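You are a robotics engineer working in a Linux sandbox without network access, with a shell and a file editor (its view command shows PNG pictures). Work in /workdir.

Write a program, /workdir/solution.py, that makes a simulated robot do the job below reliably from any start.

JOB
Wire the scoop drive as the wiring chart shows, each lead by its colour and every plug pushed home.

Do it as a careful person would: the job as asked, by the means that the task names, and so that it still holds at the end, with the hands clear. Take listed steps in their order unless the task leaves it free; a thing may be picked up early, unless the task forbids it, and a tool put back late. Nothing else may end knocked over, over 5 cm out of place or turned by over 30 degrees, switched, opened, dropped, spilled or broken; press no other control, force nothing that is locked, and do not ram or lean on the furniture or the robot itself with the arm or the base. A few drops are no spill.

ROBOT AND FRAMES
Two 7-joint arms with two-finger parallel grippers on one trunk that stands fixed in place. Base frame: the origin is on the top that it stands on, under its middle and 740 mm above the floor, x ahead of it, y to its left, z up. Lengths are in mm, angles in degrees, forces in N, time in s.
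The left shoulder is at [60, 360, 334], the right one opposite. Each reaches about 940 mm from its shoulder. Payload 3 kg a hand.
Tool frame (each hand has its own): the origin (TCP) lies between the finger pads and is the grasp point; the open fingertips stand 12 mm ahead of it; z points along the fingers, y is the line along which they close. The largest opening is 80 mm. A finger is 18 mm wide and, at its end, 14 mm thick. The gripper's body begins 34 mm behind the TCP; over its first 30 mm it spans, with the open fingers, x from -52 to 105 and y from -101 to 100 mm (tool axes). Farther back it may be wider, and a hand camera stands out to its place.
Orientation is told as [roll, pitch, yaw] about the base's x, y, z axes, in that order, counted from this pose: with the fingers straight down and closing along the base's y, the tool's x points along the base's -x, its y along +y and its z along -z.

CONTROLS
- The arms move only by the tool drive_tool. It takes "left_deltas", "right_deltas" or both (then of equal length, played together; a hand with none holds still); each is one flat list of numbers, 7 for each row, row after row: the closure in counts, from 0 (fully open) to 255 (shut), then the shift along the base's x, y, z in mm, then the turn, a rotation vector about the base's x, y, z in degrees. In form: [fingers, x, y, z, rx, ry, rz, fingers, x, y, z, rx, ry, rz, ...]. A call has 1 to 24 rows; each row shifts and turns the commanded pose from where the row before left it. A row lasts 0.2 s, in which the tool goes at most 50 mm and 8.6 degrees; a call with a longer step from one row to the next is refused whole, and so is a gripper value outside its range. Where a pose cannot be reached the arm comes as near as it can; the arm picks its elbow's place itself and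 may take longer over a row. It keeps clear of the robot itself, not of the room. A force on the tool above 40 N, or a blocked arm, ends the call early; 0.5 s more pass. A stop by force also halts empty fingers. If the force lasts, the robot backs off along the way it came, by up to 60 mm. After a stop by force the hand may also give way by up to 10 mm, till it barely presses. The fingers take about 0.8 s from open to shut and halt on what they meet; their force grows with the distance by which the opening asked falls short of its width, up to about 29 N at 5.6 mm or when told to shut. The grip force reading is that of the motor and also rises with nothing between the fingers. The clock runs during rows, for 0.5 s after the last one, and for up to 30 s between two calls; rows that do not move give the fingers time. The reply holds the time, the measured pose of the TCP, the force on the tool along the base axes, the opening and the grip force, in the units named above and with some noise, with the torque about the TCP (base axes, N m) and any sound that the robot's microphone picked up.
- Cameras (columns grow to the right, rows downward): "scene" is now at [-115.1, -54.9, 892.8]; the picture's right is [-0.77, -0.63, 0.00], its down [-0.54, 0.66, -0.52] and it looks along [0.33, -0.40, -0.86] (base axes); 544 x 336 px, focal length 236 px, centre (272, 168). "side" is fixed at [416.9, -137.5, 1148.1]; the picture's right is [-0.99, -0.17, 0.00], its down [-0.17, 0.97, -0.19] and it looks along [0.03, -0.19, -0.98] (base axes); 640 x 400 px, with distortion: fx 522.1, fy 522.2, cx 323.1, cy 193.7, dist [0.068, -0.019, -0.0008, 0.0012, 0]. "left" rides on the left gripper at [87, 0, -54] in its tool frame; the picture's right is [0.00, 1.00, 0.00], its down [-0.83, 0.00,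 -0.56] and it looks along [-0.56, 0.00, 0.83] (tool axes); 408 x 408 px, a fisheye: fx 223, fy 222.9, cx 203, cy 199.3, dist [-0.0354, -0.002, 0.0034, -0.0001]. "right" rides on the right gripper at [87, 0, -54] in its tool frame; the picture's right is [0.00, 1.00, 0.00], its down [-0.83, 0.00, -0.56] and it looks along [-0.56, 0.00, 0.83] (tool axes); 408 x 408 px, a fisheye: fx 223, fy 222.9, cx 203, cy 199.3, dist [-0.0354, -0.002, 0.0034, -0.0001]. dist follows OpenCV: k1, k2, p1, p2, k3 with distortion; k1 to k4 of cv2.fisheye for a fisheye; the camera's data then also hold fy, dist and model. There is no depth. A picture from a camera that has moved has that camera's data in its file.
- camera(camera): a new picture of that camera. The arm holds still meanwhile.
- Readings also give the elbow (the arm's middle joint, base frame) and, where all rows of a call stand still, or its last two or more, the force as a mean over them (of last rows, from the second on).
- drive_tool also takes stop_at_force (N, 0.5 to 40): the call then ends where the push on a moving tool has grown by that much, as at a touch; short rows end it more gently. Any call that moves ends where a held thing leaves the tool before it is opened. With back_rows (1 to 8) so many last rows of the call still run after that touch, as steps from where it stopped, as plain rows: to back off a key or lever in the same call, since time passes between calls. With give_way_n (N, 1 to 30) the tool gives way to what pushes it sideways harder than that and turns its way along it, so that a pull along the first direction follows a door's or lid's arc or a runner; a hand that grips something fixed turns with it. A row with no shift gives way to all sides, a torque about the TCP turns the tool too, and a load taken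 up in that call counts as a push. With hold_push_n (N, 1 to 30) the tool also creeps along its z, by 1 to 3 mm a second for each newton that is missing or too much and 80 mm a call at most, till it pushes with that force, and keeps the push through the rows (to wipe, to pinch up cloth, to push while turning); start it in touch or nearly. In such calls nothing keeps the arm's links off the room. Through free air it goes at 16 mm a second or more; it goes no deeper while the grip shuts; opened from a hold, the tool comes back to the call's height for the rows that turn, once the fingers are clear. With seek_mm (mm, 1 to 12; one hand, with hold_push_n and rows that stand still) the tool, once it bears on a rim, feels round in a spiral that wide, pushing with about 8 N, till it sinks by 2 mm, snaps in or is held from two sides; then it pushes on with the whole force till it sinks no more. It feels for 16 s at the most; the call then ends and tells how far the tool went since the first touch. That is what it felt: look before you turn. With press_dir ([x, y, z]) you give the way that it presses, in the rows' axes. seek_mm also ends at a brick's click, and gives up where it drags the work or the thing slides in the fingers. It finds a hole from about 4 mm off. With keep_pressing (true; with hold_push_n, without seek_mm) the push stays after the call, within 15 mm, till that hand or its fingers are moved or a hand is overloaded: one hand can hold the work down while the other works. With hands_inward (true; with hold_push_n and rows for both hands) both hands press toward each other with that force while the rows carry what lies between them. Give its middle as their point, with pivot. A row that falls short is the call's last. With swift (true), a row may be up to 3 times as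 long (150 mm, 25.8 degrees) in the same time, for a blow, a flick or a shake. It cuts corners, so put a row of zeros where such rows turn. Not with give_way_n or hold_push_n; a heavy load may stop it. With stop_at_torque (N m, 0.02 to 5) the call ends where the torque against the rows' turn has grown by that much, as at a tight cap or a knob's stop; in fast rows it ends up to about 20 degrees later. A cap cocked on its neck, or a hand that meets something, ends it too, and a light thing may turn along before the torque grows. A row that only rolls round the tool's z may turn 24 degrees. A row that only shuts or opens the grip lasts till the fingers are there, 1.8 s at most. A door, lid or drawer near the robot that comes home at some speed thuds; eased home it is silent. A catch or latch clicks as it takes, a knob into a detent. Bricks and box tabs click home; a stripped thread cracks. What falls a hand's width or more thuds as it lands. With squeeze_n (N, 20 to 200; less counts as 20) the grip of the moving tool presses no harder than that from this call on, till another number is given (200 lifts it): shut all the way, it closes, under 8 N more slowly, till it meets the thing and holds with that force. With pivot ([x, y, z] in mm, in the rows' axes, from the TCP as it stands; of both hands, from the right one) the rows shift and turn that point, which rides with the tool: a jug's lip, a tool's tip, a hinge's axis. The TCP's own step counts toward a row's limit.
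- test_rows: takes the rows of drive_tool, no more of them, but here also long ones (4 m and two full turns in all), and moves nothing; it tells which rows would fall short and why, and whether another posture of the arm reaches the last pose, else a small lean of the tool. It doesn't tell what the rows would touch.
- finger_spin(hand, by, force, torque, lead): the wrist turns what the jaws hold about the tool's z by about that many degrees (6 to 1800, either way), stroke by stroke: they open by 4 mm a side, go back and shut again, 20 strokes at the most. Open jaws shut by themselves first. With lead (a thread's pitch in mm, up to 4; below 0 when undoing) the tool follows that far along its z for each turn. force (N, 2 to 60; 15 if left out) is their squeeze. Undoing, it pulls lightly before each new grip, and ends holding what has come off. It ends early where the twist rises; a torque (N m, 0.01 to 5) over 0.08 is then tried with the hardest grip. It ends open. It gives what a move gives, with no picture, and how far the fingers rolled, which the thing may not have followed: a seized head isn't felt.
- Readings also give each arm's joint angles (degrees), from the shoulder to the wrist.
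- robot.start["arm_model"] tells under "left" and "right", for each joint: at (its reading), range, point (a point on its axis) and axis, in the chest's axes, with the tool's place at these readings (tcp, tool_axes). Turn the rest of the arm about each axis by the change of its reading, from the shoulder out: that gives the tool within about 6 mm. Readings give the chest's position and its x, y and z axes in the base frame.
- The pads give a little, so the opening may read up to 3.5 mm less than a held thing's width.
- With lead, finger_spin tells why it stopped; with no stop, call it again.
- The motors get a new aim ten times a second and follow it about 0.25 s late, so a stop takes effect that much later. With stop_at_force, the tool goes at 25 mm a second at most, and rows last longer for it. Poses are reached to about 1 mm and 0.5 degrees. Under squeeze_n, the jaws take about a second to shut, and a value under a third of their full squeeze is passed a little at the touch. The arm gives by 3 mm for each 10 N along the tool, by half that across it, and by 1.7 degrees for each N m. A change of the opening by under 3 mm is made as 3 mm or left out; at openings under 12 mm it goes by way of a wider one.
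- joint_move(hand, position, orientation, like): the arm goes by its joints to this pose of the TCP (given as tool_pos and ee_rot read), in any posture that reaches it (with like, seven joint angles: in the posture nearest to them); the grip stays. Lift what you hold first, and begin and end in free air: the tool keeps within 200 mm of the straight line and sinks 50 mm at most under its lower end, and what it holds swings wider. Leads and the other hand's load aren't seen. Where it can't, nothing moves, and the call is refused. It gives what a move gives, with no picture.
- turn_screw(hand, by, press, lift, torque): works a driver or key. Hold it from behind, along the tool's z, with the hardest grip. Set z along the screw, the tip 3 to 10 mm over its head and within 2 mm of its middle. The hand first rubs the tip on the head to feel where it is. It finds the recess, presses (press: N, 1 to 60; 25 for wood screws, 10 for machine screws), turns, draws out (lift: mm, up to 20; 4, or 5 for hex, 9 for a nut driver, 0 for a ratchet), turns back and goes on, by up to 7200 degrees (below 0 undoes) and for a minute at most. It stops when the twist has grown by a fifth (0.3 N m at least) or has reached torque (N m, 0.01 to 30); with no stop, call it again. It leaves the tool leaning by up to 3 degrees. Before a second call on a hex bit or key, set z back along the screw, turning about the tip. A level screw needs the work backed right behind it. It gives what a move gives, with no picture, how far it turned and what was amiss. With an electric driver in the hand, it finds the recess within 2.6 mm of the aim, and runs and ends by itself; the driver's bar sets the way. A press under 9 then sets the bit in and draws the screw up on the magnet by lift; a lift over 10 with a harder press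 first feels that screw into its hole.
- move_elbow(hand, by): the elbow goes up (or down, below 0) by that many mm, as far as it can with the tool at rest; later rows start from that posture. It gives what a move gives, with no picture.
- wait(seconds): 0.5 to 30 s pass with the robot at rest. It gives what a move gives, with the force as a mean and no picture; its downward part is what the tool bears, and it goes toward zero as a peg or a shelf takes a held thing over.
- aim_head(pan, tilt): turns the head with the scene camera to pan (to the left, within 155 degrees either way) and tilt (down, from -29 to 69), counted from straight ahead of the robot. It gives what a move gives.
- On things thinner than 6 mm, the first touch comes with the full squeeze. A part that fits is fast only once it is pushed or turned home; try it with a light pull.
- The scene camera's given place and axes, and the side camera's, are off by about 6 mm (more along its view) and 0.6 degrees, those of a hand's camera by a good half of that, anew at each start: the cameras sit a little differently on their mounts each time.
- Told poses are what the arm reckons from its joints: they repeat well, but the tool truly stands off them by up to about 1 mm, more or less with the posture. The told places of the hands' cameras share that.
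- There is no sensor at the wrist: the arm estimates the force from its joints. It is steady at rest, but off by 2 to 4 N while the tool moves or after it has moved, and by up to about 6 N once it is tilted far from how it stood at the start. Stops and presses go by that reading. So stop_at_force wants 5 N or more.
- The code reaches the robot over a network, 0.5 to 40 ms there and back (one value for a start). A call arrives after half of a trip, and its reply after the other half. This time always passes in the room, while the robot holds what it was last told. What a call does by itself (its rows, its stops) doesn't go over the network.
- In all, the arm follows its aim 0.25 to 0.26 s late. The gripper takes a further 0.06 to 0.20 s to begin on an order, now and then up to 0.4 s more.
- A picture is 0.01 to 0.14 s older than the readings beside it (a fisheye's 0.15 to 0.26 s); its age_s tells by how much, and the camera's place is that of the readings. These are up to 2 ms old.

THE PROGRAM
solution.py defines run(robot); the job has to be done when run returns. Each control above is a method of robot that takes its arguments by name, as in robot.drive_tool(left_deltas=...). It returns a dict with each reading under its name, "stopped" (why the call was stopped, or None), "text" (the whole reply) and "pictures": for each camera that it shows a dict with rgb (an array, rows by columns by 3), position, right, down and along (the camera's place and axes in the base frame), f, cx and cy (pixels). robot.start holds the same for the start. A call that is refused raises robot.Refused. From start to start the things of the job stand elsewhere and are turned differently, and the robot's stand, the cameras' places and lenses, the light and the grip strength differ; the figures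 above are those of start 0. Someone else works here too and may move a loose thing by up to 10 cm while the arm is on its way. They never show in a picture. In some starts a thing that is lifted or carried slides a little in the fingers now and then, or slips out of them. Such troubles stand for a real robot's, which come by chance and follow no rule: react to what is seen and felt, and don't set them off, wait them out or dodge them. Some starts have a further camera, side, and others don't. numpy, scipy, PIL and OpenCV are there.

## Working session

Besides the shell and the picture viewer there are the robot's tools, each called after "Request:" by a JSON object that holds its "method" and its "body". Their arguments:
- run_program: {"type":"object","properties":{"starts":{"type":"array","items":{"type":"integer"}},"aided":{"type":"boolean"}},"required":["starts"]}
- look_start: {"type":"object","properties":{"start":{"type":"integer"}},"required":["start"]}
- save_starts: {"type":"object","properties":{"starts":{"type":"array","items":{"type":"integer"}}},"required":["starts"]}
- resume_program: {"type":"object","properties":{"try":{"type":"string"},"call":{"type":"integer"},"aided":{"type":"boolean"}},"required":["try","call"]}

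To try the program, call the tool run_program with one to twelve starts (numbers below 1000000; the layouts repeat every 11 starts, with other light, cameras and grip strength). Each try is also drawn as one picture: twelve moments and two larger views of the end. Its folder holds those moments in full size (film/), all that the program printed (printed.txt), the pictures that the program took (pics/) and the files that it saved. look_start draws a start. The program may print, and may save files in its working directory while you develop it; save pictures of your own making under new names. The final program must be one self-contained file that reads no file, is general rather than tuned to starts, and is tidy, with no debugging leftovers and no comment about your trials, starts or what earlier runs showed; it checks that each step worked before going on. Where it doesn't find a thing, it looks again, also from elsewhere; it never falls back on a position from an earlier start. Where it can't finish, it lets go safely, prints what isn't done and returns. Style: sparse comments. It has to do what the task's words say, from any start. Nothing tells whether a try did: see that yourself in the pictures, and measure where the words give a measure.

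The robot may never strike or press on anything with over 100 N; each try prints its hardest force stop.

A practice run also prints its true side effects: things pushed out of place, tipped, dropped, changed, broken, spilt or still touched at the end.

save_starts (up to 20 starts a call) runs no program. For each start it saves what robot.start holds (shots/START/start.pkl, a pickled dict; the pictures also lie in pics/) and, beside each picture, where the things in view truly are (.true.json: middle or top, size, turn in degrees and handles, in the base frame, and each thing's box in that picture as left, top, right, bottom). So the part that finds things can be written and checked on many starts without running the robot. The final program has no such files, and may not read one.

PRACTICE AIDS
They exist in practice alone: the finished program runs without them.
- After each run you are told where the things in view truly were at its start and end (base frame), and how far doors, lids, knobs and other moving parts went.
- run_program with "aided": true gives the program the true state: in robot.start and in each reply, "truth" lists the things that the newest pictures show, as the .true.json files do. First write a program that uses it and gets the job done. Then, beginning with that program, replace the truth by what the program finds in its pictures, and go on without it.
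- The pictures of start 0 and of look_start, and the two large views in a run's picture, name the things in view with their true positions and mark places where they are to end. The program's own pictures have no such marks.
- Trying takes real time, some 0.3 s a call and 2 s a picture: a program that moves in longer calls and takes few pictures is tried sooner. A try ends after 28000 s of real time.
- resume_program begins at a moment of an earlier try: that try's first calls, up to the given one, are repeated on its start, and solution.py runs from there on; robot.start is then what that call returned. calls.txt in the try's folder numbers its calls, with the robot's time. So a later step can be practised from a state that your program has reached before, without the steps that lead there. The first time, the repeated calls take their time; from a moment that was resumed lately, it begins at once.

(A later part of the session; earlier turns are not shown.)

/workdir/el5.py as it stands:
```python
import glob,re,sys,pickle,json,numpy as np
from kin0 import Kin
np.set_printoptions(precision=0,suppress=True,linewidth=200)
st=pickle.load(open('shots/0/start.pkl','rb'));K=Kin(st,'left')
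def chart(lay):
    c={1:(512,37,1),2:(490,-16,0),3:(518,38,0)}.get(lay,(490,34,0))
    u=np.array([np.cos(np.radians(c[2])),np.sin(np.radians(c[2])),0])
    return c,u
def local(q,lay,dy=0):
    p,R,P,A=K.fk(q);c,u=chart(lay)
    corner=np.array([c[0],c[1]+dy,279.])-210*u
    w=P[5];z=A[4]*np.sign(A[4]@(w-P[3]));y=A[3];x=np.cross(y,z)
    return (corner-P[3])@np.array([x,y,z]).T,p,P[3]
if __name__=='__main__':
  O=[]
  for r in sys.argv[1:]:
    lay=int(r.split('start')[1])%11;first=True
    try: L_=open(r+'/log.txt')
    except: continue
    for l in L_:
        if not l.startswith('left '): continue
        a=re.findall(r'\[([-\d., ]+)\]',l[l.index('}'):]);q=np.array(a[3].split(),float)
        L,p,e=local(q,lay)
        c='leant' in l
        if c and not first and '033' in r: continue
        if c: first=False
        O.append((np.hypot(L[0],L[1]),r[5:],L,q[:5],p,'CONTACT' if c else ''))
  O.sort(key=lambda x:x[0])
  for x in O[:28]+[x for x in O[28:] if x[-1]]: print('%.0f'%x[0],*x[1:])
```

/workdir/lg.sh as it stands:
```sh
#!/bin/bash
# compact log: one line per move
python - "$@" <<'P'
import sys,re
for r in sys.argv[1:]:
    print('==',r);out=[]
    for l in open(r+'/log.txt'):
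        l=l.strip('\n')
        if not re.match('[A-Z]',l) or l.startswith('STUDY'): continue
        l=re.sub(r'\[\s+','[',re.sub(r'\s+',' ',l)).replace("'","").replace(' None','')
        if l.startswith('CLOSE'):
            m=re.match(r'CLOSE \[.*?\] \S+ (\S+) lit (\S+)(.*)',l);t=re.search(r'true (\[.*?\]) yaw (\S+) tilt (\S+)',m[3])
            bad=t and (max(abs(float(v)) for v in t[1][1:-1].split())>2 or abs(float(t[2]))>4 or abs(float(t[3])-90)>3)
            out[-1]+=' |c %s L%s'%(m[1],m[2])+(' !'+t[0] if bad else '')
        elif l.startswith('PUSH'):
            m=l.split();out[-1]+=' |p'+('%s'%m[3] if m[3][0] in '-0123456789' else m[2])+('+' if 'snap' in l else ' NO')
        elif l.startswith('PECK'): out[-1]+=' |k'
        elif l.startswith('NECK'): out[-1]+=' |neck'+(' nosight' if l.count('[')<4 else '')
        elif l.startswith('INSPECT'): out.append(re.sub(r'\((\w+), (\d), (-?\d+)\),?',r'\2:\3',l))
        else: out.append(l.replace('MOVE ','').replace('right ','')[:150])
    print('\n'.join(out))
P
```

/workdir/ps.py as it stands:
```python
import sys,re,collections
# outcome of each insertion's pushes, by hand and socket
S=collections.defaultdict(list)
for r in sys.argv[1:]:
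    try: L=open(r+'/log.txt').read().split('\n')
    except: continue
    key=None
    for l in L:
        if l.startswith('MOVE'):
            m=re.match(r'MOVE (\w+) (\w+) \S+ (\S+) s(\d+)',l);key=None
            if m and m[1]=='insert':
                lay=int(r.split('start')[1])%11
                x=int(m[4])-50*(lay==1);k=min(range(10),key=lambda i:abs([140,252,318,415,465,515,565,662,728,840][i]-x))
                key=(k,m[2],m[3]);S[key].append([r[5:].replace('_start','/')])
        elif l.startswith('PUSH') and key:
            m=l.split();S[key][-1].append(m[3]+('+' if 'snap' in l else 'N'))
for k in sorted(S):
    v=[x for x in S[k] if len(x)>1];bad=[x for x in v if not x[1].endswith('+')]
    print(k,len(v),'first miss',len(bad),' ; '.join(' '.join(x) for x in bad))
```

Request:
{"method": "run_program", "body": {"starts": [122,123,124,125,126,127,128,129,130,131,132,134]}}

```text
start 122: the program ran to its end; ended at 707 s after 391 calls; force stops 0; side effects: none; picture: runs/040_start122/film.png
truly, at the start (base frame, mm): red lead middle [356.0, -360.0, 3.0]; red plug middle [207.0, -410.0, 7.0], turned 109.0 degrees; red plug middle [505.0, -310.0, 7.0], turned -71.0 degrees; orange lead middle [451.0, -242.0, 3.0]; orange plug middle [297.0, -274.0, 7.0], turned 102.0 degrees; orange plug middle [604.0, -211.0, 7.0], turned -78.0 degrees; black lead middle [670.0, -196.0, 3.0]; black plug middle [488.0, -211.0, 6.0], turned 95.0 degrees; black plug middle [853.0, -180.0, 6.0], turned -85.0 degrees; green lead middle [726.0, -285.0, 3.0]; green plug middle [541.0, -259.0, 6.0], turned 82.0 degrees; green plug middle [910.0, -310.0, 6.0], turned -98.0 degrees; blue lead middle [603.0, -378.0, 3.0]; blue plug middle [375.0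, -398.0, 7.0], turned 95.0 degrees; blue plug middle [830.0, -358.0, 7.0], turned -85.0 degrees; wiring chart middle [512.0, 37.0, 140.0], turned 1.0 degrees
truly, at the end (base frame, mm): red lead middle [258.0, -246.0, 22.0]; red plug middle [190.0, -164.0, 34.0], turned 0.0 degrees; red plug middle [302.0, -165.0, 33.0], turned 0.0 degrees; orange lead middle [407.0, -248.0, 24.0]; orange plug middle [368.0, -164.0, 34.0], turned 0.0 degrees; orange plug middle [465.0, -164.0, 34.0], turned 0.0 degrees; black lead middle [619.0, -249.0, 18.0]; black plug middle [515.0, -163.0, 34.0], turned 0.0 degrees; black plug middle [712.0, -163.0, 34.0], turned 0.0 degrees; green lead middle [666.0, -249.0, 20.0]; green plug middle [565.0, -164.0, 34.0], turned 0.0 degrees; green plug middle [778.0, -164.0, 34.0], turned 0.0 degrees; blue lead middle [758.0, -263.0, 17.0]; blue plug middle [615.0, -162.0, 34.0], turned 0.0 degrees; blue plug middle [890.0, -162.0, 34.0], turned 1.0 degrees; wiring chart middle [512.0, 37.0, 140.0], turned 1.0 degrees
truly, parts that move: stapler arm turns from 0 (shut) to 9 (open) degrees: -0 at the start, -0 to -0 on the way, -0 at the end

start 123: the program ran to its end; ended at 715 s after 375 calls; force stops 0; side effects: none; picture: runs/040_start123/film.png
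truly, at the start (base frame, mm): red lead middle [285.0, -449.0, 4.0]; red plug middle [129.0, -461.0, 7.0], turned 92.0 degrees; red plug middle [443.0, -456.0, 7.0], turned -94.0 degrees; orange lead middle [300.0, -263.0, 3.0]; orange plug middle [144.0, -273.0, 7.0], turned 94.0 degrees; orange plug middle [456.0, -250.0, 7.0], turned -85.0 degrees; black lead middle [672.0, -296.0, 7.0]; black plug middle [493.0, -269.0, 6.0], turned 72.0 degrees; black plug middle [849.0, -274.0, 7.0], turned -76.0 degrees; green lead middle [578.0, -329.0, 5.0]; green plug middle [395.0, -336.0, 6.0], turned 86.0 degrees; green plug middle [762.0, -310.0, 6.0], turned -87.0 degrees; blue lead middle [532.0, -448.0, 3.0]; blue plug middle [305.0, -464.0, 7.0], turned 93.0 degrees; blue plug middle [760.0, -438.0, 7.0], turned -86.0 degrees; wiring chart middle [490.0, -16.0, 140.0], turned 0.0 degrees
truly, at the end (base frame, mm): red lead middle [205.0, -297.0, 22.0]; red plug middle [141.0, -214.0, 34.0], turned 2.0 degrees; red plug middle [252.0, -214.0, 34.0], turned 0.0 degrees; orange lead middle [357.0, -298.0, 24.0]; orange plug middle [318.0, -214.0, 34.0], turned 0.0 degrees; orange plug middle [415.0, -214.0, 34.0], turned 0.0 degrees; black lead middle [569.0, -299.0, 19.0]; black plug middle [465.0, -213.0, 34.0], turned 0.0 degrees; black plug middle [662.0, -213.0, 34.0], turned 0.0 degrees; green lead middle [613.0, -298.0, 20.0]; green plug middle [515.0, -214.0, 34.0], turned 0.0 degrees; green plug middle [728.0, -214.0, 34.0], turned 0.0 degrees; blue lead middle [706.0, -313.0, 17.0]; blue plug middle [565.0, -212.0, 34.0], turned 0.0 degrees; blue plug middle [840.0, -212.0, 34.0], turned 0.0 degrees; wiring chart middle [490.0, -16.0, 140.0], turned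 0.0 degrees
truly, parts that move: stapler arm turns from 0 (shut) to 9 (open) degrees: -0 at the start, -0 to -0 on the way, -0 at the end

start 124: the program ran to its end; ended at 533 s after 302 calls; force stops 0; side effects: none; picture: runs/040_start124/film.png
truly, at the start (base frame, mm): red lead middle [149.0, -214.0, 5.0]; red plug middle [-9.0, -205.0, 7.0], turned 88.0 degrees; red plug middle [305.0, -214.0, 7.0], turned -92.0 degrees; orange lead middle [276.0, -245.0, 3.0]; orange plug middle [127.0, -197.0, 7.0], turned 72.0 degrees; orange plug middle [425.0, -294.0, 7.0], turned -108.0 degrees; black lead middle [739.0, -240.0, 3.0]; black plug middle [556.0, -257.0, 6.0], turned 92.0 degrees; black plug middle [918.0, -205.0, 6.0], turned -77.0 degrees; green lead middle [601.0, -279.0, 3.0]; green plug middle [420.0, -231.0, 6.0], turned 75.0 degrees; green plug middle [781.0, -328.0, 6.0], turned -105.0 degrees; blue lead middle [429.0, -367.0, 3.0]; blue plug middle [201.0, -371.0, 7.0], turned 91.0 degrees; blue plug middle [658.0, -362.0, 7.0], turned -89.0 degrees; wiring chart middle [518.0, 38.0, 140.0], turned 0.0 degrees
truly, at the end (base frame, mm): red lead middle [205.0, -247.0, 28.0]; red plug middle [140.0, -164.0, 34.0], turned 0.0 degrees; red plug middle [252.0, -164.0, 35.0], turned 0.0 degrees; orange lead middle [357.0, -248.0, 26.0]; orange plug middle [318.0, -164.0, 34.0], turned 0.0 degrees; orange plug middle [415.0, -164.0, 34.0], turned 0.0 degrees; black lead middle [568.0, -249.0, 17.0]; black plug middle [465.0, -163.0, 34.0], turned 0.0 degrees; black plug middle [662.0, -163.0, 34.0], turned 0.0 degrees; green lead middle [616.0, -249.0, 20.0]; green plug middle [515.0, -164.0, 34.0], turned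 0.0 degrees; green plug middle [728.0, -164.0, 34.0], turned 0.0 degrees; blue lead middle [707.0, -263.0, 17.0]; blue plug middle [565.0, -162.0, 34.0], turned 0.0 degrees; blue plug middle [840.0, -162.0, 34.0], turned 0.0 degrees; wiring chart middle [518.0, 38.0, 140.0], turned 0.0 degrees
truly, parts that move: stapler arm turns from 0 (shut) to 9 (open) degrees: -0 at the start, -0 to -0 on the way, -0 at the end

start 125: the program ran to its end; ended at 685 s after 382 calls; force stops 0; side effects: none; picture: runs/040_start125/film.png
truly, at the start (base frame, mm): red lead middle [155.0, -218.0, 3.0]; red plug middle [-1.0, -204.0, 7.0], turned 85.0 degrees; red plug middle [311.0, -232.0, 7.0], turned -95.0 degrees; orange lead middle [295.0, -206.0, 3.0]; orange plug middle [140.0, -182.0, 7.0], turned 81.0 degrees; orange plug middle [450.0, -229.0, 7.0], turned -99.0 degrees; black lead middle [706.0, -210.0, 3.0]; black plug middle [524.0, -214.0, 6.0], turned 91.0 degrees; black plug middle [889.0, -206.0, 6.0], turned -89.0 degrees; green lead middle [645.0, -357.0, 4.0]; green plug middle [463.0, -321.0, 6.0], turned 80.0 degrees; green plug middle [825.0, -402.0, 6.0], turned -105.0 degrees; blue lead middle [444.0, -360.0, 3.0]; blue plug middle [219.0, -398.0, 7.0], turned 101.0 degrees; blue plug middle [663.0, -304.0, 7.0], turned -74.0 degrees; wiring chart middle [490.0, 34.0, 140.0], turned 0.0 degrees
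truly, at the end (base frame, mm): red lead middle [206.0, -247.0, 23.0]; red plug middle [140.0, -164.0, 34.0], turned 0.0 degrees; red plug middle [252.0, -164.0, 33.0], turned 0.0 degrees; orange lead middle [359.0, -248.0, 23.0]; orange plug middle [318.0, -164.0, 34.0], turned 0.0 degrees; orange plug middle [415.0, -164.0, 34.0], turned 0.0 degrees; black lead middle [568.0, -249.0, 18.0]; black plug middle [465.0, -163.0, 34.0], turned 0.0 degrees; black plug middle [662.0, -163.0, 34.0], turned 0.0 degrees; green lead middle [616.0, -249.0, 20.0]; green plug middle [515.0, -164.0, 34.0], turned 0.0 degrees; green plug middle [728.0, -164.0, 34.0], turned 0.0 degrees; blue lead middle [707.0, -263.0, 17.0]; blue plug middle [565.0, -162.0, 34.0], turned 0.0 degrees; blue plug middle [840.0, -162.0, 34.0], turned 0.0 degrees; wiring chart middle [490.0, 34.0, 140.0], turned 0.0 degrees
truly, parts that move: stapler arm turns from 0 (shut) to 9 (open) degrees: -0 at the start, -0 to -0 on the way, -0 at the end

start 126: the program ran to its end; ended at 592 s after 328 calls; force stops 0; side effects: none; picture: runs/040_start126/film.png
truly, at the start (base frame, mm): red lead middle [317.0, -265.0, 3.0]; red plug middle [166.0, -308.0, 7.0], turned 106.0 degrees; red plug middle [468.0, -223.0, 7.0], turned -74.0 degrees; orange lead middle [262.0, -187.0, 3.0]; orange plug middle [106.0, -193.0, 7.0], turned 92.0 degrees; orange plug middle [419.0, -181.0, 7.0], turned -88.0 degrees; black lead middle [627.0, -354.0, 3.0]; black plug middle [444.0, -347.0, 6.0], turned 88.0 degrees; black plug middle [810.0, -363.0, 6.0], turned -93.0 degrees; green lead middle [742.0, -323.0, 4.0]; green plug middle [563.0, -372.0, 6.0], turned 105.0 degrees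; green plug middle [922.0, -275.0, 6.0], turned -75.0 degrees; blue lead middle [421.0, -386.0, 3.0]; blue plug middle [193.0, -393.0, 7.0], turned 92.0 degrees; blue plug middle [649.0, -379.0, 7.0], turned -88.0 degrees; wiring chart middle [490.0, 34.0, 140.0], turned 0.0 degrees
truly, at the end (base frame, mm): red lead middle [206.0, -247.0, 26.0]; red plug middle [140.0, -164.0, 34.0], turned 0.0 degrees; red plug middle [252.0, -164.0, 34.0], turned 0.0 degrees; orange lead middle [360.0, -248.0, 23.0]; orange plug middle [318.0, -164.0, 34.0], turned 0.0 degrees; orange plug middle [415.0, -164.0, 34.0], turned 0.0 degrees; black lead middle [569.0, -249.0, 19.0]; black plug middle [465.0, -163.0, 34.0], turned 0.0 degrees; black plug middle [662.0, -163.0, 34.0], turned 0.0 degrees; green lead middle [615.0, -249.0, 20.0]; green plug middle [515.0, -164.0, 34.0], turned 0.0 degrees; green plug middle [728.0, -164.0, 34.0], turned 0.0 degrees; blue lead middle [706.0, -263.0, 17.0]; blue plug middle [565.0, -162.0, 34.0], turned 0.0 degrees; blue plug middle [840.0, -162.0, 34.0], turned 0.0 degrees; wiring chart middle [490.0, 34.0, 140.0], turned 0.0 degrees
truly, parts that move: stapler arm turns from 0 (shut) to 9 (open) degrees: -0 at the start, -0 to -0 on the way, -0 at the end

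start 127: the program ran to its end; ended at 679 s after 376 calls; force stops 1, the hardest at 40 N; side effects: none; picture: runs/040_start127/film.png
truly, at the start (base frame, mm): red lead middle [337.0, -374.0, 3.0]; red plug middle [181.0, -389.0, 7.0], turned 96.0 degrees; red plug middle [493.0, -358.0, 7.0], turned -84.0 degrees; orange lead middle [297.0, -218.0, 3.0]; orange plug middle [145.0, -254.0, 7.0], turned 103.0 degrees; orange plug middle [450.0, -182.0, 7.0], turned -77.0 degrees; black lead middle [743.0, -238.0, 3.0]; black plug middle [562.0, -264.0, 6.0], turned 98.0 degrees; black plug middle [924.0, -213.0, 6.0], turned -82.0 degrees; green lead middle [678.0, -307.0, 3.0]; green plug middle [492.0, -307.0, 6.0], turned 90.0 degrees; green plug middle [865.0, -307.0, 6.0], turned -90.0 degrees; blue lead middle [538.0, -409.0, 3.0]; blue plug middle [310.0, -400.0, 7.0], turned 88.0 degrees; blue plug middle [766.0, -418.0, 7.0], turned -92.0 degrees; wiring chart middle [490.0, 34.0, 140.0], turned 0.0 degrees
truly, at the end (base frame, mm): red lead middle [206.0, -247.0, 26.0]; red plug middle [252.0, -164.0, 34.0], turned 0.0 degrees; orange lead middle [357.0, -248.0, 26.0]; orange plug middle [318.0, -164.0, 34.0], turned 0.0 degrees; orange plug middle [415.0, -164.0, 35.0], turned 0.0 degrees; black lead middle [569.0, -249.0, 18.0]; black plug middle [465.0, -163.0, 34.0], turned 0.0 degrees; black plug middle [662.0, -163.0, 34.0], turned 0.0 degrees; green lead middle [616.0, -249.0, 20.0]; green plug middle [515.0, -164.0, 34.0], turned 0.0 degrees; green plug middle [728.0, -164.0, 34.0], turned 0.0 degrees; blue lead middle [707.0, -263.0, 17.0]; blue plug middle [565.0, -162.0, 34.0], turned 0.0 degrees; blue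 plug middle [840.0, -162.0, 34.0], turned 0.0 degrees; wiring chart middle [490.0, 34.0, 140.0], turned 0.0 degrees; mailer leaflet middle [490.0, 236.0, 133.0], turned -180.0 degrees
truly, parts that move: stapler arm turns from 0 (shut) to 9 (open) degrees: -0 at the start, -0 to -0 on the way, -0 at the end

start 128: the program ran to its end; ended at 633 s after 347 calls; force stops 0; side effects: none; picture: runs/040_start128/film.png
truly, at the start (base frame, mm): red lead middle [355.0, -390.0, 5.0]; red plug middle [199.0, -375.0, 7.0], turned 82.0 degrees; red plug middle [510.0, -418.0, 7.0], turned -98.0 degrees; orange lead middle [341.0, -207.0, 3.0]; orange plug middle [185.0, -192.0, 7.0], turned 85.0 degrees; orange plug middle [497.0, -222.0, 7.0], turned -95.0 degrees; black lead middle [624.0, -271.0, 3.0]; black plug middle [441.0, -259.0, 6.0], turned 86.0 degrees; black plug middle [806.0, -284.0, 6.0], turned -94.0 degrees; green lead middle [657.0, -191.0, 3.0]; green plug middle [471.0, -187.0, 6.0], turned 89.0 degrees; green plug middle [844.0, -195.0, 6.0], turned -91.0 degrees; blue lead middle [494.0, -401.0, 3.0]; blue plug middle [266.0, -386.0, 7.0], turned 86.0 degrees; blue plug middle [722.0, -415.0, 7.0], turned -94.0 degrees; wiring chart middle [490.0, 34.0, 140.0], turned 0.0 degrees
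truly, at the end (base frame, mm): red lead middle [209.0, -248.0, 26.0]; red plug middle [140.0, -164.0, 34.0], turned 0.0 degrees; red plug middle [252.0, -164.0, 34.0], turned 0.0 degrees; orange lead middle [357.0, -248.0, 25.0]; orange plug middle [318.0, -164.0, 34.0], turned 0.0 degrees; orange plug middle [415.0, -164.0, 34.0], turned 0.0 degrees; black lead middle [569.0, -249.0, 18.0]; black plug middle [465.0, -163.0, 34.0], turned 0.0 degrees; black plug middle [662.0, -163.0, 34.0], turned 0.0 degrees; green lead middle [616.0, -249.0, 21.0]; green plug middle [515.0, -164.0, 34.0], turned 0.0 degrees; green plug middle [728.0, -164.0, 34.0], turned 0.0 degrees; blue lead middle [707.0, -263.0, 17.0]; blue plug middle [565.0, -162.0, 34.0], turned 0.0 degrees; blue plug middle [840.0, -162.0, 34.0], turned 0.0 degrees; wiring chart middle [490.0, 34.0, 140.0], turned 0.0 degrees
truly, parts that move: stapler arm turns from 0 (shut) to 9 (open) degrees: -0 at the start, -0 to -0 on the way, -0 at the end

start 129: the program ran to its end; ended at 593 s after 327 calls; force stops 0; side effects: none; picture: runs/040_start129/film.png
truly, at the start (base frame, mm): red lead middle [167.0, -197.0, 3.0]; red plug middle [9.0, -203.0, 7.0], turned 92.0 degrees; red plug middle [324.0, -197.0, 7.0], turned -93.0 degrees; orange lead middle [241.0, -249.0, 4.0]; orange plug middle [106.0, -181.0, 11.0], turned 52.0 degrees; orange plug middle [395.0, -260.0, 7.0], turned -81.0 degrees; black lead middle [702.0, -258.0, 3.0]; black plug middle [519.0, -259.0, 6.0], turned 90.0 degrees; black plug middle [885.0, -258.0, 6.0], turned -90.0 degrees; green lead middle [636.0, -361.0, 3.0]; green plug middle [452.0, -332.0, 6.0], turned 81.0 degrees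; green plug middle [821.0, -389.0, 6.0], turned -99.0 degrees; blue lead middle [473.0, -371.0, 3.0]; blue plug middle [245.0, -355.0, 7.0], turned 86.0 degrees; blue plug middle [701.0, -387.0, 7.0], turned -94.0 degrees; wiring chart middle [490.0, 34.0, 140.0], turned 0.0 degrees
truly, at the end (base frame, mm): red lead middle [206.0, -247.0, 26.0]; red plug middle [140.0, -164.0, 34.0], turned 0.0 degrees; red plug middle [252.0, -164.0, 34.0], turned 0.0 degrees; orange lead middle [357.0, -248.0, 25.0]; orange plug middle [318.0, -164.0, 34.0], turned 0.0 degrees; orange plug middle [415.0, -164.0, 34.0], turned 0.0 degrees; black lead middle [569.0, -249.0, 18.0]; black plug middle [465.0, -163.0, 34.0], turned 0.0 degrees; black plug middle [662.0, -163.0, 34.0], turned 0.0 degrees; green lead middle [616.0, -249.0, 21.0]; green plug middle [515.0, -164.0, 35.0], turned 0.0 degrees; green plug middle [728.0, -164.0, 34.0], turned -1.0 degrees; blue lead middle [707.0, -263.0, 17.0]; blue plug middle [565.0, -162.0, 34.0], turned 0.0 degrees; blue plug middle [840.0, -162.0, 34.0], turned 0.0 degrees; wiring chart middle [490.0, 34.0, 140.0], turned 0.0 degrees
truly, parts that move: stapler arm turns from 0 (shut) to 9 (open) degrees: -0 at the start, -0 to -0 on the way, -0 at the end

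start 130: the program ran to its end; ended at 609 s after 333 calls; force stops 0; side effects: none; picture: runs/040_start130/film.png
truly, at the start (base frame, mm): red lead middle [184.0, -250.0, 3.0]; red plug middle [32.0, -212.0, 7.0], turned 76.0 degrees; red plug middle [336.0, -289.0, 7.0], turned -104.0 degrees; orange lead middle [277.0, -238.0, 3.0]; orange plug middle [122.0, -215.0, 7.0], turned 82.0 degrees; orange plug middle [432.0, -260.0, 7.0], turned -98.0 degrees; black lead middle [630.0, -272.0, 3.0]; black plug middle [451.0, -312.0, 6.0], turned 103.0 degrees; black plug middle [808.0, -231.0, 6.0], turned -77.0 degrees; green lead middle [743.0, -297.0, 3.0]; green plug middle [557.0, -305.0, 6.0], turned 92.0 degrees; green plug middle [930.0, -290.0, 6.0], turned -88.0 degrees; blue lead middle [564.0, -387.0, 3.0]; blue plug middle [336.0, -406.0, 7.0], turned 95.0 degrees; blue plug middle [792.0, -369.0, 7.0], turned -85.0 degrees; wiring chart middle [490.0, 34.0, 140.0], turned 0.0 degrees
truly, at the end (base frame, mm): red lead middle [206.0, -247.0, 25.0]; red plug middle [140.0, -164.0, 34.0], turned 0.0 degrees; red plug middle [252.0, -164.0, 34.0], turned 0.0 degrees; orange lead middle [357.0, -248.0, 24.0]; orange plug middle [318.0, -164.0, 34.0], turned 0.0 degrees; orange plug middle [415.0, -164.0, 34.0], turned 0.0 degrees; black lead middle [569.0, -249.0, 18.0]; black plug middle [465.0, -163.0, 34.0], turned 0.0 degrees; black plug middle [662.0, -163.0, 34.0], turned 0.0 degrees; green lead middle [616.0, -249.0, 20.0]; green plug middle [515.0, -164.0, 33.0], turned 0.0 degrees; green plug middle [728.0, -164.0, 34.0], turned 0.0 degrees; blue lead middle [707.0, -263.0, 17.0]; blue plug middle [565.0,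 -162.0, 34.0], turned 0.0 degrees; blue plug middle [840.0, -162.0, 34.0], turned 0.0 degrees; wiring chart middle [490.0, 34.0, 140.0], turned 0.0 degrees
truly, parts that move: stapler arm turns from 0 (shut) to 9 (open) degrees: -0 at the start, -0 to -0 on the way, -0 at the end

start 131: the program ran to its end; ended at 612 s after 337 calls; force stops 0; side effects: none; picture: runs/040_start131/film.png
truly, at the start (base frame, mm): red lead middle [146.0, -203.0, 5.0]; red plug middle [-11.0, -181.0, 7.0], turned 85.0 degrees; red plug middle [301.0, -210.0, 7.0], turned -95.0 degrees; orange lead middle [282.0, -247.0, 3.0]; orange plug middle [135.0, -191.0, 7.0], turned 69.0 degrees; orange plug middle [429.0, -302.0, 7.0], turned -111.0 degrees; black lead middle [588.0, -251.0, 3.0]; black plug middle [405.0, -249.0, 6.0], turned 89.0 degrees; black plug middle [771.0, -253.0, 6.0], turned -91.0 degrees; green lead middle [723.0, -314.0, 3.0]; green plug middle [541.0, -354.0, 6.0], turned 103.0 degrees; green plug middle [905.0, -273.0, 6.0], turned -77.0 degrees; blue lead middle [564.0, -390.0, 3.0]; blue plug middle [336.0, -368.0, 7.0], turned 84.0 degrees; blue plug middle [791.0, -413.0, 7.0], turned -96.0 degrees; wiring chart middle [495.0, 35.0, 140.0], turned 1.0 degrees
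truly, at the end (base frame, mm): red lead middle [205.0, -247.0, 28.0]; red plug middle [140.0, -165.0, 35.0], turned 0.0 degrees; red plug middle [252.0, -164.0, 34.0], turned 0.0 degrees; orange lead middle [361.0, -247.0, 20.0]; orange plug middle [318.0, -165.0, 33.0], turned 1.0 degrees; orange plug middle [415.0, -165.0, 32.0], turned 0.0 degrees; black lead middle [569.0, -249.0, 18.0]; black plug middle [465.0, -163.0, 34.0], turned 0.0 degrees; black plug middle [662.0, -163.0, 34.0], turned 0.0 degrees; green lead middle [616.0, -249.0, 20.0]; green plug middle [515.0, -164.0, 34.0], turned 0.0 degrees; green plug middle [728.0, -164.0, 34.0], turned 0.0 degrees; blue lead middle [707.0, -263.0, 17.0]; blue plug middle [565.0, -162.0, 34.0], turned 0.0 degrees; blue plug middle [840.0, -162.0, 34.0], turned 0.0 degrees; wiring chart middle [495.0, 35.0, 140.0], turned 1.0 degrees
truly, parts that move: stapler arm turns from 0 (shut) to 9 (open) degrees: -0 at the start, -0 to -0 on the way, -0 at the end

start 132: the program ran to its end; ended at 556 s after 313 calls; force stops 0; side effects: none; picture: runs/040_start132/film.png
truly, at the start (base frame, mm): red lead middle [143.0, -237.0, 4.0]; red plug middle [-13.0, -255.0, 7.0], turned 99.0 degrees; red plug middle [297.0, -208.0, 7.0], turned -81.0 degrees; orange lead middle [240.0, -240.0, 3.0]; orange plug middle [85.0, -225.0, 7.0], turned 84.0 degrees; orange plug middle [397.0, -256.0, 7.0], turned -96.0 degrees; black lead middle [650.0, -241.0, 3.0]; black plug middle [472.0, -196.0, 6.0], turned 76.0 degrees; black plug middle [827.0, -286.0, 6.0], turned -104.0 degrees; green lead middle [729.0, -311.0, 3.0]; green plug middle [543.0, -320.0, 6.0], turned 93.0 degrees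; green plug middle [916.0, -301.0, 6.0], turned -87.0 degrees; blue lead middle [459.0, -407.0, 3.0]; blue plug middle [231.0, -396.0, 7.0], turned 87.0 degrees; blue plug middle [687.0, -418.0, 7.0], turned -93.0 degrees; wiring chart middle [496.0, 33.0, 140.0], turned 0.0 degrees
truly, at the end (base frame, mm): red lead middle [204.0, -247.0, 27.0]; red plug middle [140.0, -164.0, 34.0], turned 0.0 degrees; red plug middle [252.0, -164.0, 34.0], turned 0.0 degrees; orange lead middle [357.0, -248.0, 24.0]; orange plug middle [318.0, -164.0, 34.0], turned 0.0 degrees; orange plug middle [415.0, -164.0, 34.0], turned 0.0 degrees; black lead middle [568.0, -249.0, 18.0]; black plug middle [465.0, -163.0, 34.0], turned 0.0 degrees; black plug middle [662.0, -163.0, 34.0], turned 0.0 degrees; green lead middle [616.0, -249.0, 21.0]; green plug middle [515.0, -164.0, 34.0], turned 0.0 degrees; green plug middle [728.0, -164.0, 34.0], turned 0.0 degrees; blue lead middle [707.0, -263.0, 17.0]; blue plug middle [565.0, -162.0, 34.0], turned 0.0 degrees; blue plug middle [840.0, -162.0, 34.0], turned 0.0 degrees; wiring chart middle [496.0, 33.0, 140.0], turned 0.0 degrees
truly, parts that move: stapler arm turns from 0 (shut) to 9 (open) degrees: -0 at the start, -0 to -0 on the way, -0 at the end

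start 134: the program ran to its end; ended at 721 s after 395 calls; force stops 0; side effects: none; picture: runs/040_start134/film.png
truly, at the start (base frame, mm): red lead middle [285.0, -449.0, 4.0]; red plug middle [129.0, -461.0, 7.0], turned 92.0 degrees; red plug middle [443.0, -456.0, 7.0], turned -94.0 degrees; orange lead middle [300.0, -263.0, 3.0]; orange plug middle [144.0, -273.0, 7.0], turned 94.0 degrees; orange plug middle [456.0, -250.0, 7.0], turned -85.0 degrees; black lead middle [672.0, -296.0, 7.0]; black plug middle [493.0, -269.0, 6.0], turned 72.0 degrees; black plug middle [849.0, -274.0, 7.0], turned -76.0 degrees; green lead middle [578.0, -329.0, 5.0]; green plug middle [395.0, -336.0, 6.0], turned 86.0 degrees; green plug middle [762.0, -310.0, 6.0], turned -87.0 degrees; blue lead middle [532.0, -448.0, 3.0]; blue plug middle [305.0, -464.0, 7.0], turned 93.0 degrees; blue plug middle [760.0, -438.0, 7.0], turned -86.0 degrees; wiring chart middle [490.0, -16.0, 140.0], turned 0.0 degrees
truly, at the end (base frame, mm): red lead middle [205.0, -297.0, 21.0]; red plug middle [141.0, -214.0, 34.0], turned 1.0 degrees; red plug middle [252.0, -214.0, 34.0], turned 0.0 degrees; orange lead middle [357.0, -298.0, 27.0]; orange plug middle [318.0, -214.0, 35.0], turned 0.0 degrees; orange plug middle [415.0, -214.0, 34.0], turned 0.0 degrees; black lead middle [569.0, -299.0, 18.0]; black plug middle [465.0, -213.0, 34.0], turned 0.0 degrees; black plug middle [662.0, -213.0, 34.0], turned 0.0 degrees; green lead middle [613.0, -298.0, 18.0]; green plug middle [515.0, -214.0, 34.0], turned 0.0 degrees; green plug middle [728.0, -214.0, 34.0], turned 0.0 degrees; blue lead middle [707.0, -313.0, 17.0]; blue plug middle [565.0,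 -212.0, 34.0], turned 0.0 degrees; blue plug middle [840.0, -212.0, 34.0], turned 0.0 degrees; wiring chart middle [490.0, -16.0, 140.0], turned 0.0 degrees
truly, parts that move: stapler arm turns from 0 (shut) to 9 (open) degrees: -0 at the start, -0 to -0 on the way, -0 at the end
```

```bash
cd /workdir; mkdir -p old/src_040 && cp src/*.py old/src_040/; grep -c "leant\|hardest press" runs/040_*/log.txt | grep -v ":0"; python el6.py runs/040_* | head -6; python ps.py runs/040_*; grep -H "SETBACK\|RESEAT\|REFUSED" runs/040_*/log.txt | cut -c10-170; grep -h "^LEVEL" runs/040_*/log.txt | awk '{printf "%s/%s ", $2,$3}'; echo; grep -c "^MOVE" runs/040_*/log.txt | sed 's/.*start//' | tr '\n' ' '; grep -H "thud\|pop" runs/040_*/log.txt | cut -c10-200; ./lg.sh runs/040_start131 runs/040_start127
```

```text
25 040_start132 L0 [ 54.  70.  28.  60. -40.]  328.6 -374.3   18.  
28 040_start124 L3 [ 55.  71.  28.  60. -42.]  322.7 -378.4   17.6 
48 040_start128 L7 [66. 68.  4. 58.  5.]  326.3 -361.8   17.5 
49 040_start125 L4 [ 69.  69.   2.  57. -11.]  341.6 -377.9   17.7 
59 040_start123 L2 [ 69.  68.  -0.  58. -10.]  360.8 -355.2   16.7 
60 040_start131 L10 [53. 65.  4. 62.  3.]  470.2 -266.6   16.9 
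(0, 'red', 'leftR') 12 first miss 2 040/123 5.2N -0.3+ ; 040/128 5.5N 0.2+
(1, 'red', 'leftR') 11 first miss 0 
(1, 'red', 'right') 1 first miss 0 
(2, 'orange', 'right') 12 first miss 1 040/125 3.5N -0.6+
(3, 'orange', 'right') 13 first miss 1 040/130 -5.7N -5.7N
(4, 'black', 'right') 12 first miss 0 
(5, 'green', 'right') 12 first miss 0 
(6, 'blue', 'right') 12 first miss 0 
(7, 'black', 'right') 12 first miss 0 
(8, 'green', 'right') 12 first miss 0 
(9, 'blue', 'right') 12 first miss 1 040/122 8.0N 5.8+
start122/log.txt:REFUSED it found no way there; nothing moved
start122/log.txt:SETBACK something is in the fingers' way [ 408.  -342.9   34.5] 9.9 [  12.   14.   -4.  158.   53.   14. -134.]
start122/log.txt:SETBACK something is in the fingers' way [ 298.5 -273.9   36.7] 20.9 [ 139.  -11. -132.  172.  -23.   13. -140.]
start123/log.txt:REFUSED it found no way there; nothing moved
start123/log.txt:REFUSED it found no way there; nothing moved
start124/log.txt:REFUSED it found no way there; nothing moved
start124/log.txt:REFUSED it found no way there; nothing moved
start124/log.txt:REFUSED it found no way there; nothing moved
start125/log.txt:REFUSED it found no way there; nothing moved
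start125/log.txt:REFUSED it found no way there; nothing moved
start126/log.txt:REFUSED it found no way there; nothing moved
start126/log.txt:REFUSED it found no way there; nothing moved
start127/log.txt:REFUSED it found no way there; nothing moved
start127/log.txt:REFUSED it found no way there; nothing moved
start127/log.txt:SETBACK stopped in row 7 (right hand): the force on the tool passed its limit at 40 N (the readings are from after the stop); the commanded pose
start128/log.txt:REFUSED it found no way there; nothing moved
start128/log.txt:REFUSED it found no way there; nothing moved
start129/log.txt:REFUSED it found no way there; nothing moved
start129/log.txt:REFUSED it found no way there; nothing moved
start130/log.txt:REFUSED it found no way there; nothing moved
start130/log.txt:REFUSED it found no way there; nothing moved
start130/log.txt:SETBACK the plug did not click home [ 417.8 -180.6   50.8] 12.2 [-32.  25.  43. 155. -38.   5. -45.]
start131/log.txt:REFUSED it found no way there; nothing moved
start131/log.txt:REFUSED it found no way there; nothing moved
start132/log.txt:REFUSED it found no way there; nothing moved
start132/log.txt:REFUSED it found no way there; nothing moved
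start132/log.txt:REFUSED it found no way there; nothing moved
start134/log.txt:REFUSED it found no way there; nothing moved
start134/log.txt:REFUSED it found no way there; nothing moved
start134/log.txt:RESEAT orange 318.0 4.500000000000012
0.2/1.1 0.2/-2.0 0.1/0.4 0.3/0.4 0.4/0.5 0.3/0.2 0.2/0.0 0.4/0.5 0.3/0.8 0.3/1.1 0.9/0.8 0.5/0.9 1.7/1.8 0.2/0.2 0.4/0.4 0.5/0.7 0.3/0.5 0.4/0.5 0.5/0.2 0.3/0.6 0.2/0.1 0.3/0.2 0.4/0.1 0.5/0.3 0.2/0.8 0.5/1.0 0.2/0.8 0.1/-0.1 0.3/0.3 0.2/1.0 3.8/3.8 0.7/0.6 0.7/1.7 0.6/0.9 0.5/-0.5 0.4/0.7 0.5/0.7 0.6/0.6 0.1/-0.2 0.4/-0.2 0.1/-0.7 0.4/0.3 0.3/1.0 1.7/1.3 0.5/0.0 -0.2/0.1 0.3/0.1 0.5/-0.5 0.3/1.4 -0.1/0.4 0.1/0.0 0.7/0.9 0.4/0.7 0.8/0.0 0.5/1.1 0.1/-0.2 0.2/0.6 0.2/1.5 0.1/-0.2 0.5/0.6 1.0/0.9 0.1/0.6 0.2/-0.4 0.5/0.5 0.3/1.1 0.3/0.2 0.2/0.0 0.2/0.2 0.2/0.6 0.3/1.1 0.4/-0.2 0.4/0.0 1.5/1.4 0.5/0.2 0.2/0.4 0.1/0.1 0.3/0.0 0.1/-0.4 0.1/1.1 0.3/0.1 0.6/0.5 0.1/-0.1 0.3/0.2 0.5/0.2 0.1/-0.5 -0.1/0.3 0.3/0.1 0.1/-0.2 0.2/1.5 0.3/0.7 0.2/0.9 0.9/1.3 0.2/0.9 1.1/0.3 0.7/0.4 0.4/-0.8 0.6/-0.1 0.1/0.1 0.3/0.3 0.0/-0.5 0.2/0.6 0.3/0.5 0.7/0.4 0.2/-0.2 0.3/0.6 0.1/0.1 0.2/0.1 0.1/0.1 0.3/1.3 0.4/-0.2 -0.1/-0.4 2.7/3.0 -0.1/-0.2 1.1/1.0 0.2/0.5 0.3/0.2 0.8/0.8 0.1/1.5 0.3/0.5 0.5/1.2 0.1/0.3 
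122/log.txt:20 123/log.txt:18 124/log.txt:13 125/log.txt:19 126/log.txt:15 127/log.txt:19 128/log.txt:16 129/log.txt:15 130/log.txt:14 131/log.txt:16 132/log.txt:14 134/log.txt:18 start134/log.txt:right 2 {} [ 317.9 -232.7   42.8] [0.1, -11.5, 89.6] 12.4 [1.0, -0.2, -0.2] [  13.   10.   23.  164.   91.    5. -145.] None t=701 heard: pop
== runs/040_start131
rake red (301,60,-3) s253 via (301,120,0) v-51
relocate red (297,122,-18) rightR s253 via (769,180,350) v-28 |c 0.46 L15.2
rake red (463,162,-170) s142 via (463,120,0) v-3
insert red (468,117,-177) leftR s142 via (301,168,179) v46 -> (367,149,3)
REFUSED it found no way there; nothing moved |c 0.65 L11.3
LEVEL 0.9 1.3 |p0.9+
insert red (349,181,-6) leftR s253 via (349,181,-6) v29
REFUSED it found no way there; nothing moved |c 0.77 L1.9
LEVEL 0.2 0.9 |p1.3+
relocate green (426,139,176) s516 via (349,168,184) v1 |c 0.65 L2.1
relocate orange (522,132,-25) s416 via (805,216,-14) v-2 |c 0.71 L1.0
rake black (410,68,166) s466 via (410,120,0) v-24
insert orange (505,129,162) s319 via (361,228,162) v37 -> (536,187,-9) |c 0.65 L0.9
LEVEL 1.1 0.3 |p0.8+
insert orange (531,223,-19) s416 via (531,223,-19) v11 |c 0.74 L14.4
LEVEL 0.7 0.4 |p1.7+
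insert black (408,119,-170) s466 via (361,228,190) v6 -> (694,118,13) |c 0.83 L4.7
LEVEL 0.4 -0.8 |p0.4+
insert black (723,103,38) s663 via (723,103,38) v29 |c 0.85 L2.1
LEVEL 0.6 -0.1 |p1.8+
insert green (722,143,5) s729 via (732,120,7) v36 -> (446,157,171) |c 0.70 L4.1
LEVEL 0.1 0.1 |p2.9+
insert green (440,177,-178) s516 via (440,177,182) v30 |c 0.65 L1.0
LEVEL 0.3 0.3 |p1.0+
insert blue (791,264,-6) s842 via (840,120,11) v29 -> (481,198,173) |c 0.73 L1.1
LEVEL 0.0 -0.5 |p2.6+
insert blue (488,212,-177) s566 via (488,212,183) v27 |c 0.68 L4.1
LEVEL 0.2 0.6 |p1.1+
INSPECT False [1:-3 1:-2 1:2 1:2 1:0 1:0 1:0 1:0 1:0 1:1]
END [] t=612 
== runs/040_start127
relocate red (493,207,7) s253 via (613,132,15) v-29 |c 0.65 L1.7
relocate red (611,131,16) s253 via (613,204,3) v-27 |c 0.65 L2.3
relocate red (611,204,3) s253 via (721,192,4) v-26 |c 0.66 L0.6
rake red (408,212,-176) s143 via (409,168,0) v8
relocate red (409,161,166) s143 via (325,180,179) v-8 |c 0.61 L0.5
insert red (321,179,180) leftR s143 via (321,179,178) v80 -> (367,160,0)
REFUSED it found no way there; nothing moved |c 0.69 L0.7
LEVEL 0.1 0.0 |p-0.2+
insert red (348,205,-15) leftR s253 via (348,205,-14) v29
REFUSED it found no way there; nothing moved |c 0.65 L1.3
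LEVEL 0.7 0.9 |p1.0+
rake orange (450,29,15) s416 via (451,120,0) v-35
SETBACK stopped in row 7 (hand): the force on the tool passed its limit at 40 N (the readings are from after the stop); the commanded pose is now the 
relocate green (493,156,179) s516 via (433,180,183) v6 |c 0.63 L2.9
rake orange (456,76,-2) s416 via (456,120,0) v-22
relocate orange (452,125,-18) s416 via (721,192,-10) v-0 |c 0.69 L0.5
insert orange (414,125,164) s319 via (385,120,164) v60 -> (544,157,1) |c 0.64 L0.3
LEVEL 0.4 0.7 |p1.4+
insert orange (523,214,-22) s416 via (523,214,-22) v10 |c 0.69 L15.1
LEVEL 0.8 0.0 |p1.8+
insert black (563,112,-170) s466 via (385,240,190) v5 -> (714,120,15) |c 0.79 L2.4
LEVEL 0.5 1.1 |p1.7+
insert black (743,112,24) s663 via (743,112,24) v29 |c 0.87 L1.4
LEVEL 0.1 -0.2 |p1.2+
insert green (432,179,-179) s516 via (432,179,181) v36 -> (790,160,7) |c 0.64 L2.4
LEVEL 0.2 0.6 |p2.5+
insert green (801,159,6) s729 via (801,159,6) v22 |c 0.69 L7.3
LEVEL 0.2 1.5 |p1.5+
insert blue (764,269,-7) s841 via (757,120,16) v27 -> (482,203,174) |c 0.71 L1.5
LEVEL 0.1 -0.2 |p0.3+
insert blue (495,228,-175) s566 via (495,228,185) v30 |c 0.66 L0.5
LEVEL 0.5 0.6 |p1.7+
INSPECT False [1:-1 1:-1 1:2 1:0 1:0 1:0 1:1 1:0 1:0 1:0]
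END [] t=679 stops so far: 1, the hardest at 40 N
```

```bash
cd /workdir && grep -h -B1 "REFUSED" runs/040_*/log.txt | grep -v "^--\|REFUSED" | cut -c1-130; echo; grep -B14 "SETBACK" runs/040_start122/log.txt | grep -v "^   \|^look" | cut -c1-250
```

```text
left 14 {} [ 300.3 -259.2  239.8] [0.1, 10.1, -90.2] 80.1 [-0.2, 0.8, 0.3] [ 57.  32.  17.  87. -12.  73. -14.] None t=144 
left 15 {} [ 300.5 -309.4  240.1] [0.1, 9.8, -90.1] 80.0 [-0.1, 0.5, 1.6] [ 44.  49.  44.  69. -34.  84.  -4.] None t=131 
left 15 {} [ 299.7 -310.3  239.6] [-0.4, 10.4, -90.1] 21.1 [0.7, 0.2, 1.6] [ 44.  50.  44.  67. -34.  86.  -4.] None t=270 
left 14 {} [ 299.3 -259.3  241.4] [0.0, 9.8, -90.1] 80.2 [0.4, -2.2, 0.7] [ 54.  32.  19.  87. -14.  73. -13.] None t=124 
left 14 {} [ 298.9 -260.7  239.6] [0.1, 10.4, -90.1] 20.9 [0.3, -0.7, 1.3] [ 52.  33.  22.  86. -16.  74. -12.] None t=190 
left 17 {} [ 325.4 -379.1  109.9] [-0.1, 7.7, 154.0] 31.2 [-0.1, -1.2, 0.7] [  52.   62.   32.   64.  -39.   59. -118.] None t=194
left 14 {} [ 299.3 -260.5  239.6] [0.0, 10.1, -90.1] 80.1 [0.1, 0.3, -0.8] [ 54.  32.  19.  86. -14.  73. -13.] None t=144 
left 14 {} [ 298.7 -260.1  239.7] [0.1, 10.1, -90.4] 21.3 [0.9, 1.2, -0.5] [ 54.  32.  20.  86. -15.  73. -13.] None t=210 
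left 14 {} [ 301.7 -261.1  240.8] [0.2, 10.0, -89.8] 80.0 [0.3, -0.1, -2.1] [ 53.  33.  22.  86. -16.  73. -12.] None t=117 
left 14 {} [ 300.  -260.9  240.7] [-0.3, 10.4, -90.3] 21.0 [-0.1, 1.9, -2.1] [ 52.  33.  23.  85. -16.  74. -12.] None t=187 
left 14 {} [ 300.8 -260.5  239.8] [0.4, 10.1, -89.8] 80.0 [-1.2, -1.0, -1.6] [ 56.  32.  17.  86. -13.  73. -13.] None t=189 
left 14 {} [ 301.9 -261.2  240.2] [0.1, 10.2, -89.8] 21.1 [-0.4, -1.8, 0.1] [ 55.  33.  19.  86. -14.  74. -13.] None t=258 
left 14 {} [ 300.3 -258.7  240.6] [0.2, 9.9, -89.8] 80.0 [1.8, 0.3, -0.9] [ 55.  32.  19.  87. -14.  73. -13.] None t=121 
left 14 {} [ 299.  -260.3  239.4] [0.2, 10.3, -90.1] 21.0 [0.4, 0.4, -0.2] [ 52.  33.  23.  86. -16.  74. -12.] None t=239 
left 14 {} [ 300.4 -258.   239.6] [0.2, 10.0, -89.9] 79.9 [-0.8, -1.1, -0.3] [ 29.  44.  55.  85. -38.  80.   0.] None t=172 
left 14 {} [ 300.9 -258.2  240.8] [0.0, 9.9, -89.9] 21.1 [2.8, -1.0, -0.7] [ 54.  32.  19.  87. -14.  73. -13.] None t=244 
left 14 {} [ 299.1 -260.   239.1] [0.1, 10.0, -89.9] 80.0 [0.7, -3.5, 0.8] [ 54.  32.  21.  86. -15.  73. -12.] None t=93 
left 14 {} [ 298.9 -260.8  240.3] [-0.2, 10.1, -90.3] 21.1 [-0.6, -2.8, -1.2] [ 51.  33.  24.  86. -16.  74. -12.] None t=159 
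left 14 {} [ 299.8 -261.2  240.6] [0.0, 10.3, -90.5] 80.0 [0.5, -3.0, 1.8] [ 54.  33.  20.  86. -14.  74. -13.] None t=137 
left 14 {} [ 300.6 -259.4  240.3] [0.1, 10.1, -89.9] 21.3 [-0.2, -2.5, 2.0] [ 52.  33.  23.  86. -16.  74. -12.] None t=206 
left 14 {} [ 300.9 -258.   239.5] [0.0, 9.8, -89.8] 80.1 [-0.2, -0.8, 0.6] [ 58.  31.  15.  87. -11.  72. -14.] None t=116 
left 14 {} [ 300.  -259.8  239.6] [0.1, 10.3, -89.9] 21.1 [-0.3, -0.1, 1.9] [ 55.  32.  19.  86. -14.  73. -13.] None t=182 
left 16 {} [ 326.6 -374.5  110. ] [-0.3, 7.7, 156.8] 30.9 [-0.7, 1.3, 2.1] [  52.   60.   31.   65.  -38.   59. -115.] None t=185 
left 15 {} [ 299.6 -308.5  241.9] [0.1, 9.9, -90.2] 80.0 [-0.1, 0.2, -1.1] [ 42.  50.  46.  68. -36.  85.  -3.] None t=130 
left 15 {} [ 300.3 -307.9  240.5] [-0.2, 9.9, -89.9] 21.2 [-0.4, -1.0, -0.8] [ 44.  49.  44.  69. -34.  84.  -4.] None t=226 

jump right [ 739.2 -317.5  239.4] [  5.  32.   2.  86. -11.  68. -79.] None t=191 
right 9 {} [ 430.3 -318.3  239.9] [9.9, 9.7, 91.9] 0.0 [0.6, -1.2, 1.4] [  6. -16.   4. 150.  -8.  58. -77.] None t=193 
MOVE rake red (408,169,4) None s301 via (408,144,0) v-4 None
right 5 {} [ 409.1 -343.2   41.3] [1.9, -10.0, 89.7] 9.9 [-0.4, 0.9, 0.4] [  10.   13.   -3.  158.   49.   14. -131.] None t=203 
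right 1 {'stop_at_force': 12} [ 408.4 -342.6   24.9] [2.2, -10.1, 89.5] 9.9 [-1.2, -2.9, 3.0] [  11.   17.   -2.  156.   56.   13. -136.] stopped in row 1 (right hand): the force on the tool changed by as much as was asked; the commanded pose now lie
right 1 {'stop_at_force': 12} [ 408.6 -342.7   24.8] [2.4, -10.2, 89.4] 9.9 [-1.4, -1.7, 3.2] [  11.   17.   -2.  156.   55.   14. -136.] stopped in row 1 (right hand): the force on the tool changed by as much as was asked; the commanded pose now lie
right 1 {} [ 408.  -342.9   34.5] [1.9, -10.0, 89.5] 9.9 [-0.5, -2.0, 0.0] [  12.   14.   -4.  158.   53.   14. -134.] None t=207 
SETBACK something is in the fingers' way [ 408.  -342.9   34.5] 9.9 [  12.   14.   -4.  158.   53.   14. -134.]
--
jump right [ 430.7 -318.9  239.8] [ 33. -18. -23. 149. -17.  60. -69.] None t=332 
MOVE insert orange (297,125,168) right s367 via (297,125,168) v22 -> (593,148,4)
right 15 {} [ 301.1 -273.8  109.5] [-0.1, -11.9, 167.8] 31.0 [-0.1, -1.3, 1.6] [  64.  -24.  -60.  174.  -30.   34. -132.] None t=343 
CLOSE [-1.2  0.2  0. ] 2 0.58 lit 11.1 
right 2 {} [ 298.7 -273.    40.3] [-0.1, -12.1, 170.2] 20.9 [-1.6, -1.8, 0.0] [ 136.  -10. -128.  172.  -19.   13. -143.] None t=345 
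right 1 {'stop_at_force': 12} [ 300.4 -273.4   27.6] [-0.1, -12.0, 170.2] 20.9 [1.4, -0.8, 6.1] [ 147.  -14. -142.  171.  -28.   11. -137.] stopped in row 1 (right hand): the force on the tool changed by as much as was asked; the commanded pose now l
right 1 {'stop_at_force': 12} [ 300.  -273.5   27.2] [-0.1, -11.8, 170.3] 20.9 [1.1, -0.7, 7.6] [ 148.  -14. -142.  171.  -29.   11. -136.] stopped in row 1 (right hand): the force on the tool changed by as much as was asked; the commanded pose now l
right 1 {} [ 298.5 -273.9   36.7] [0.0, -12.0, 170.2] 20.9 [-0.5, -2.2, 0.5] [ 139.  -11. -132.  172.  -23.   13. -140.] None t=348 
SETBACK something is in the fingers' way [ 298.5 -273.9   36.7] 20.9 [ 139.  -11. -132.  172.  -23.   13. -140.]
```

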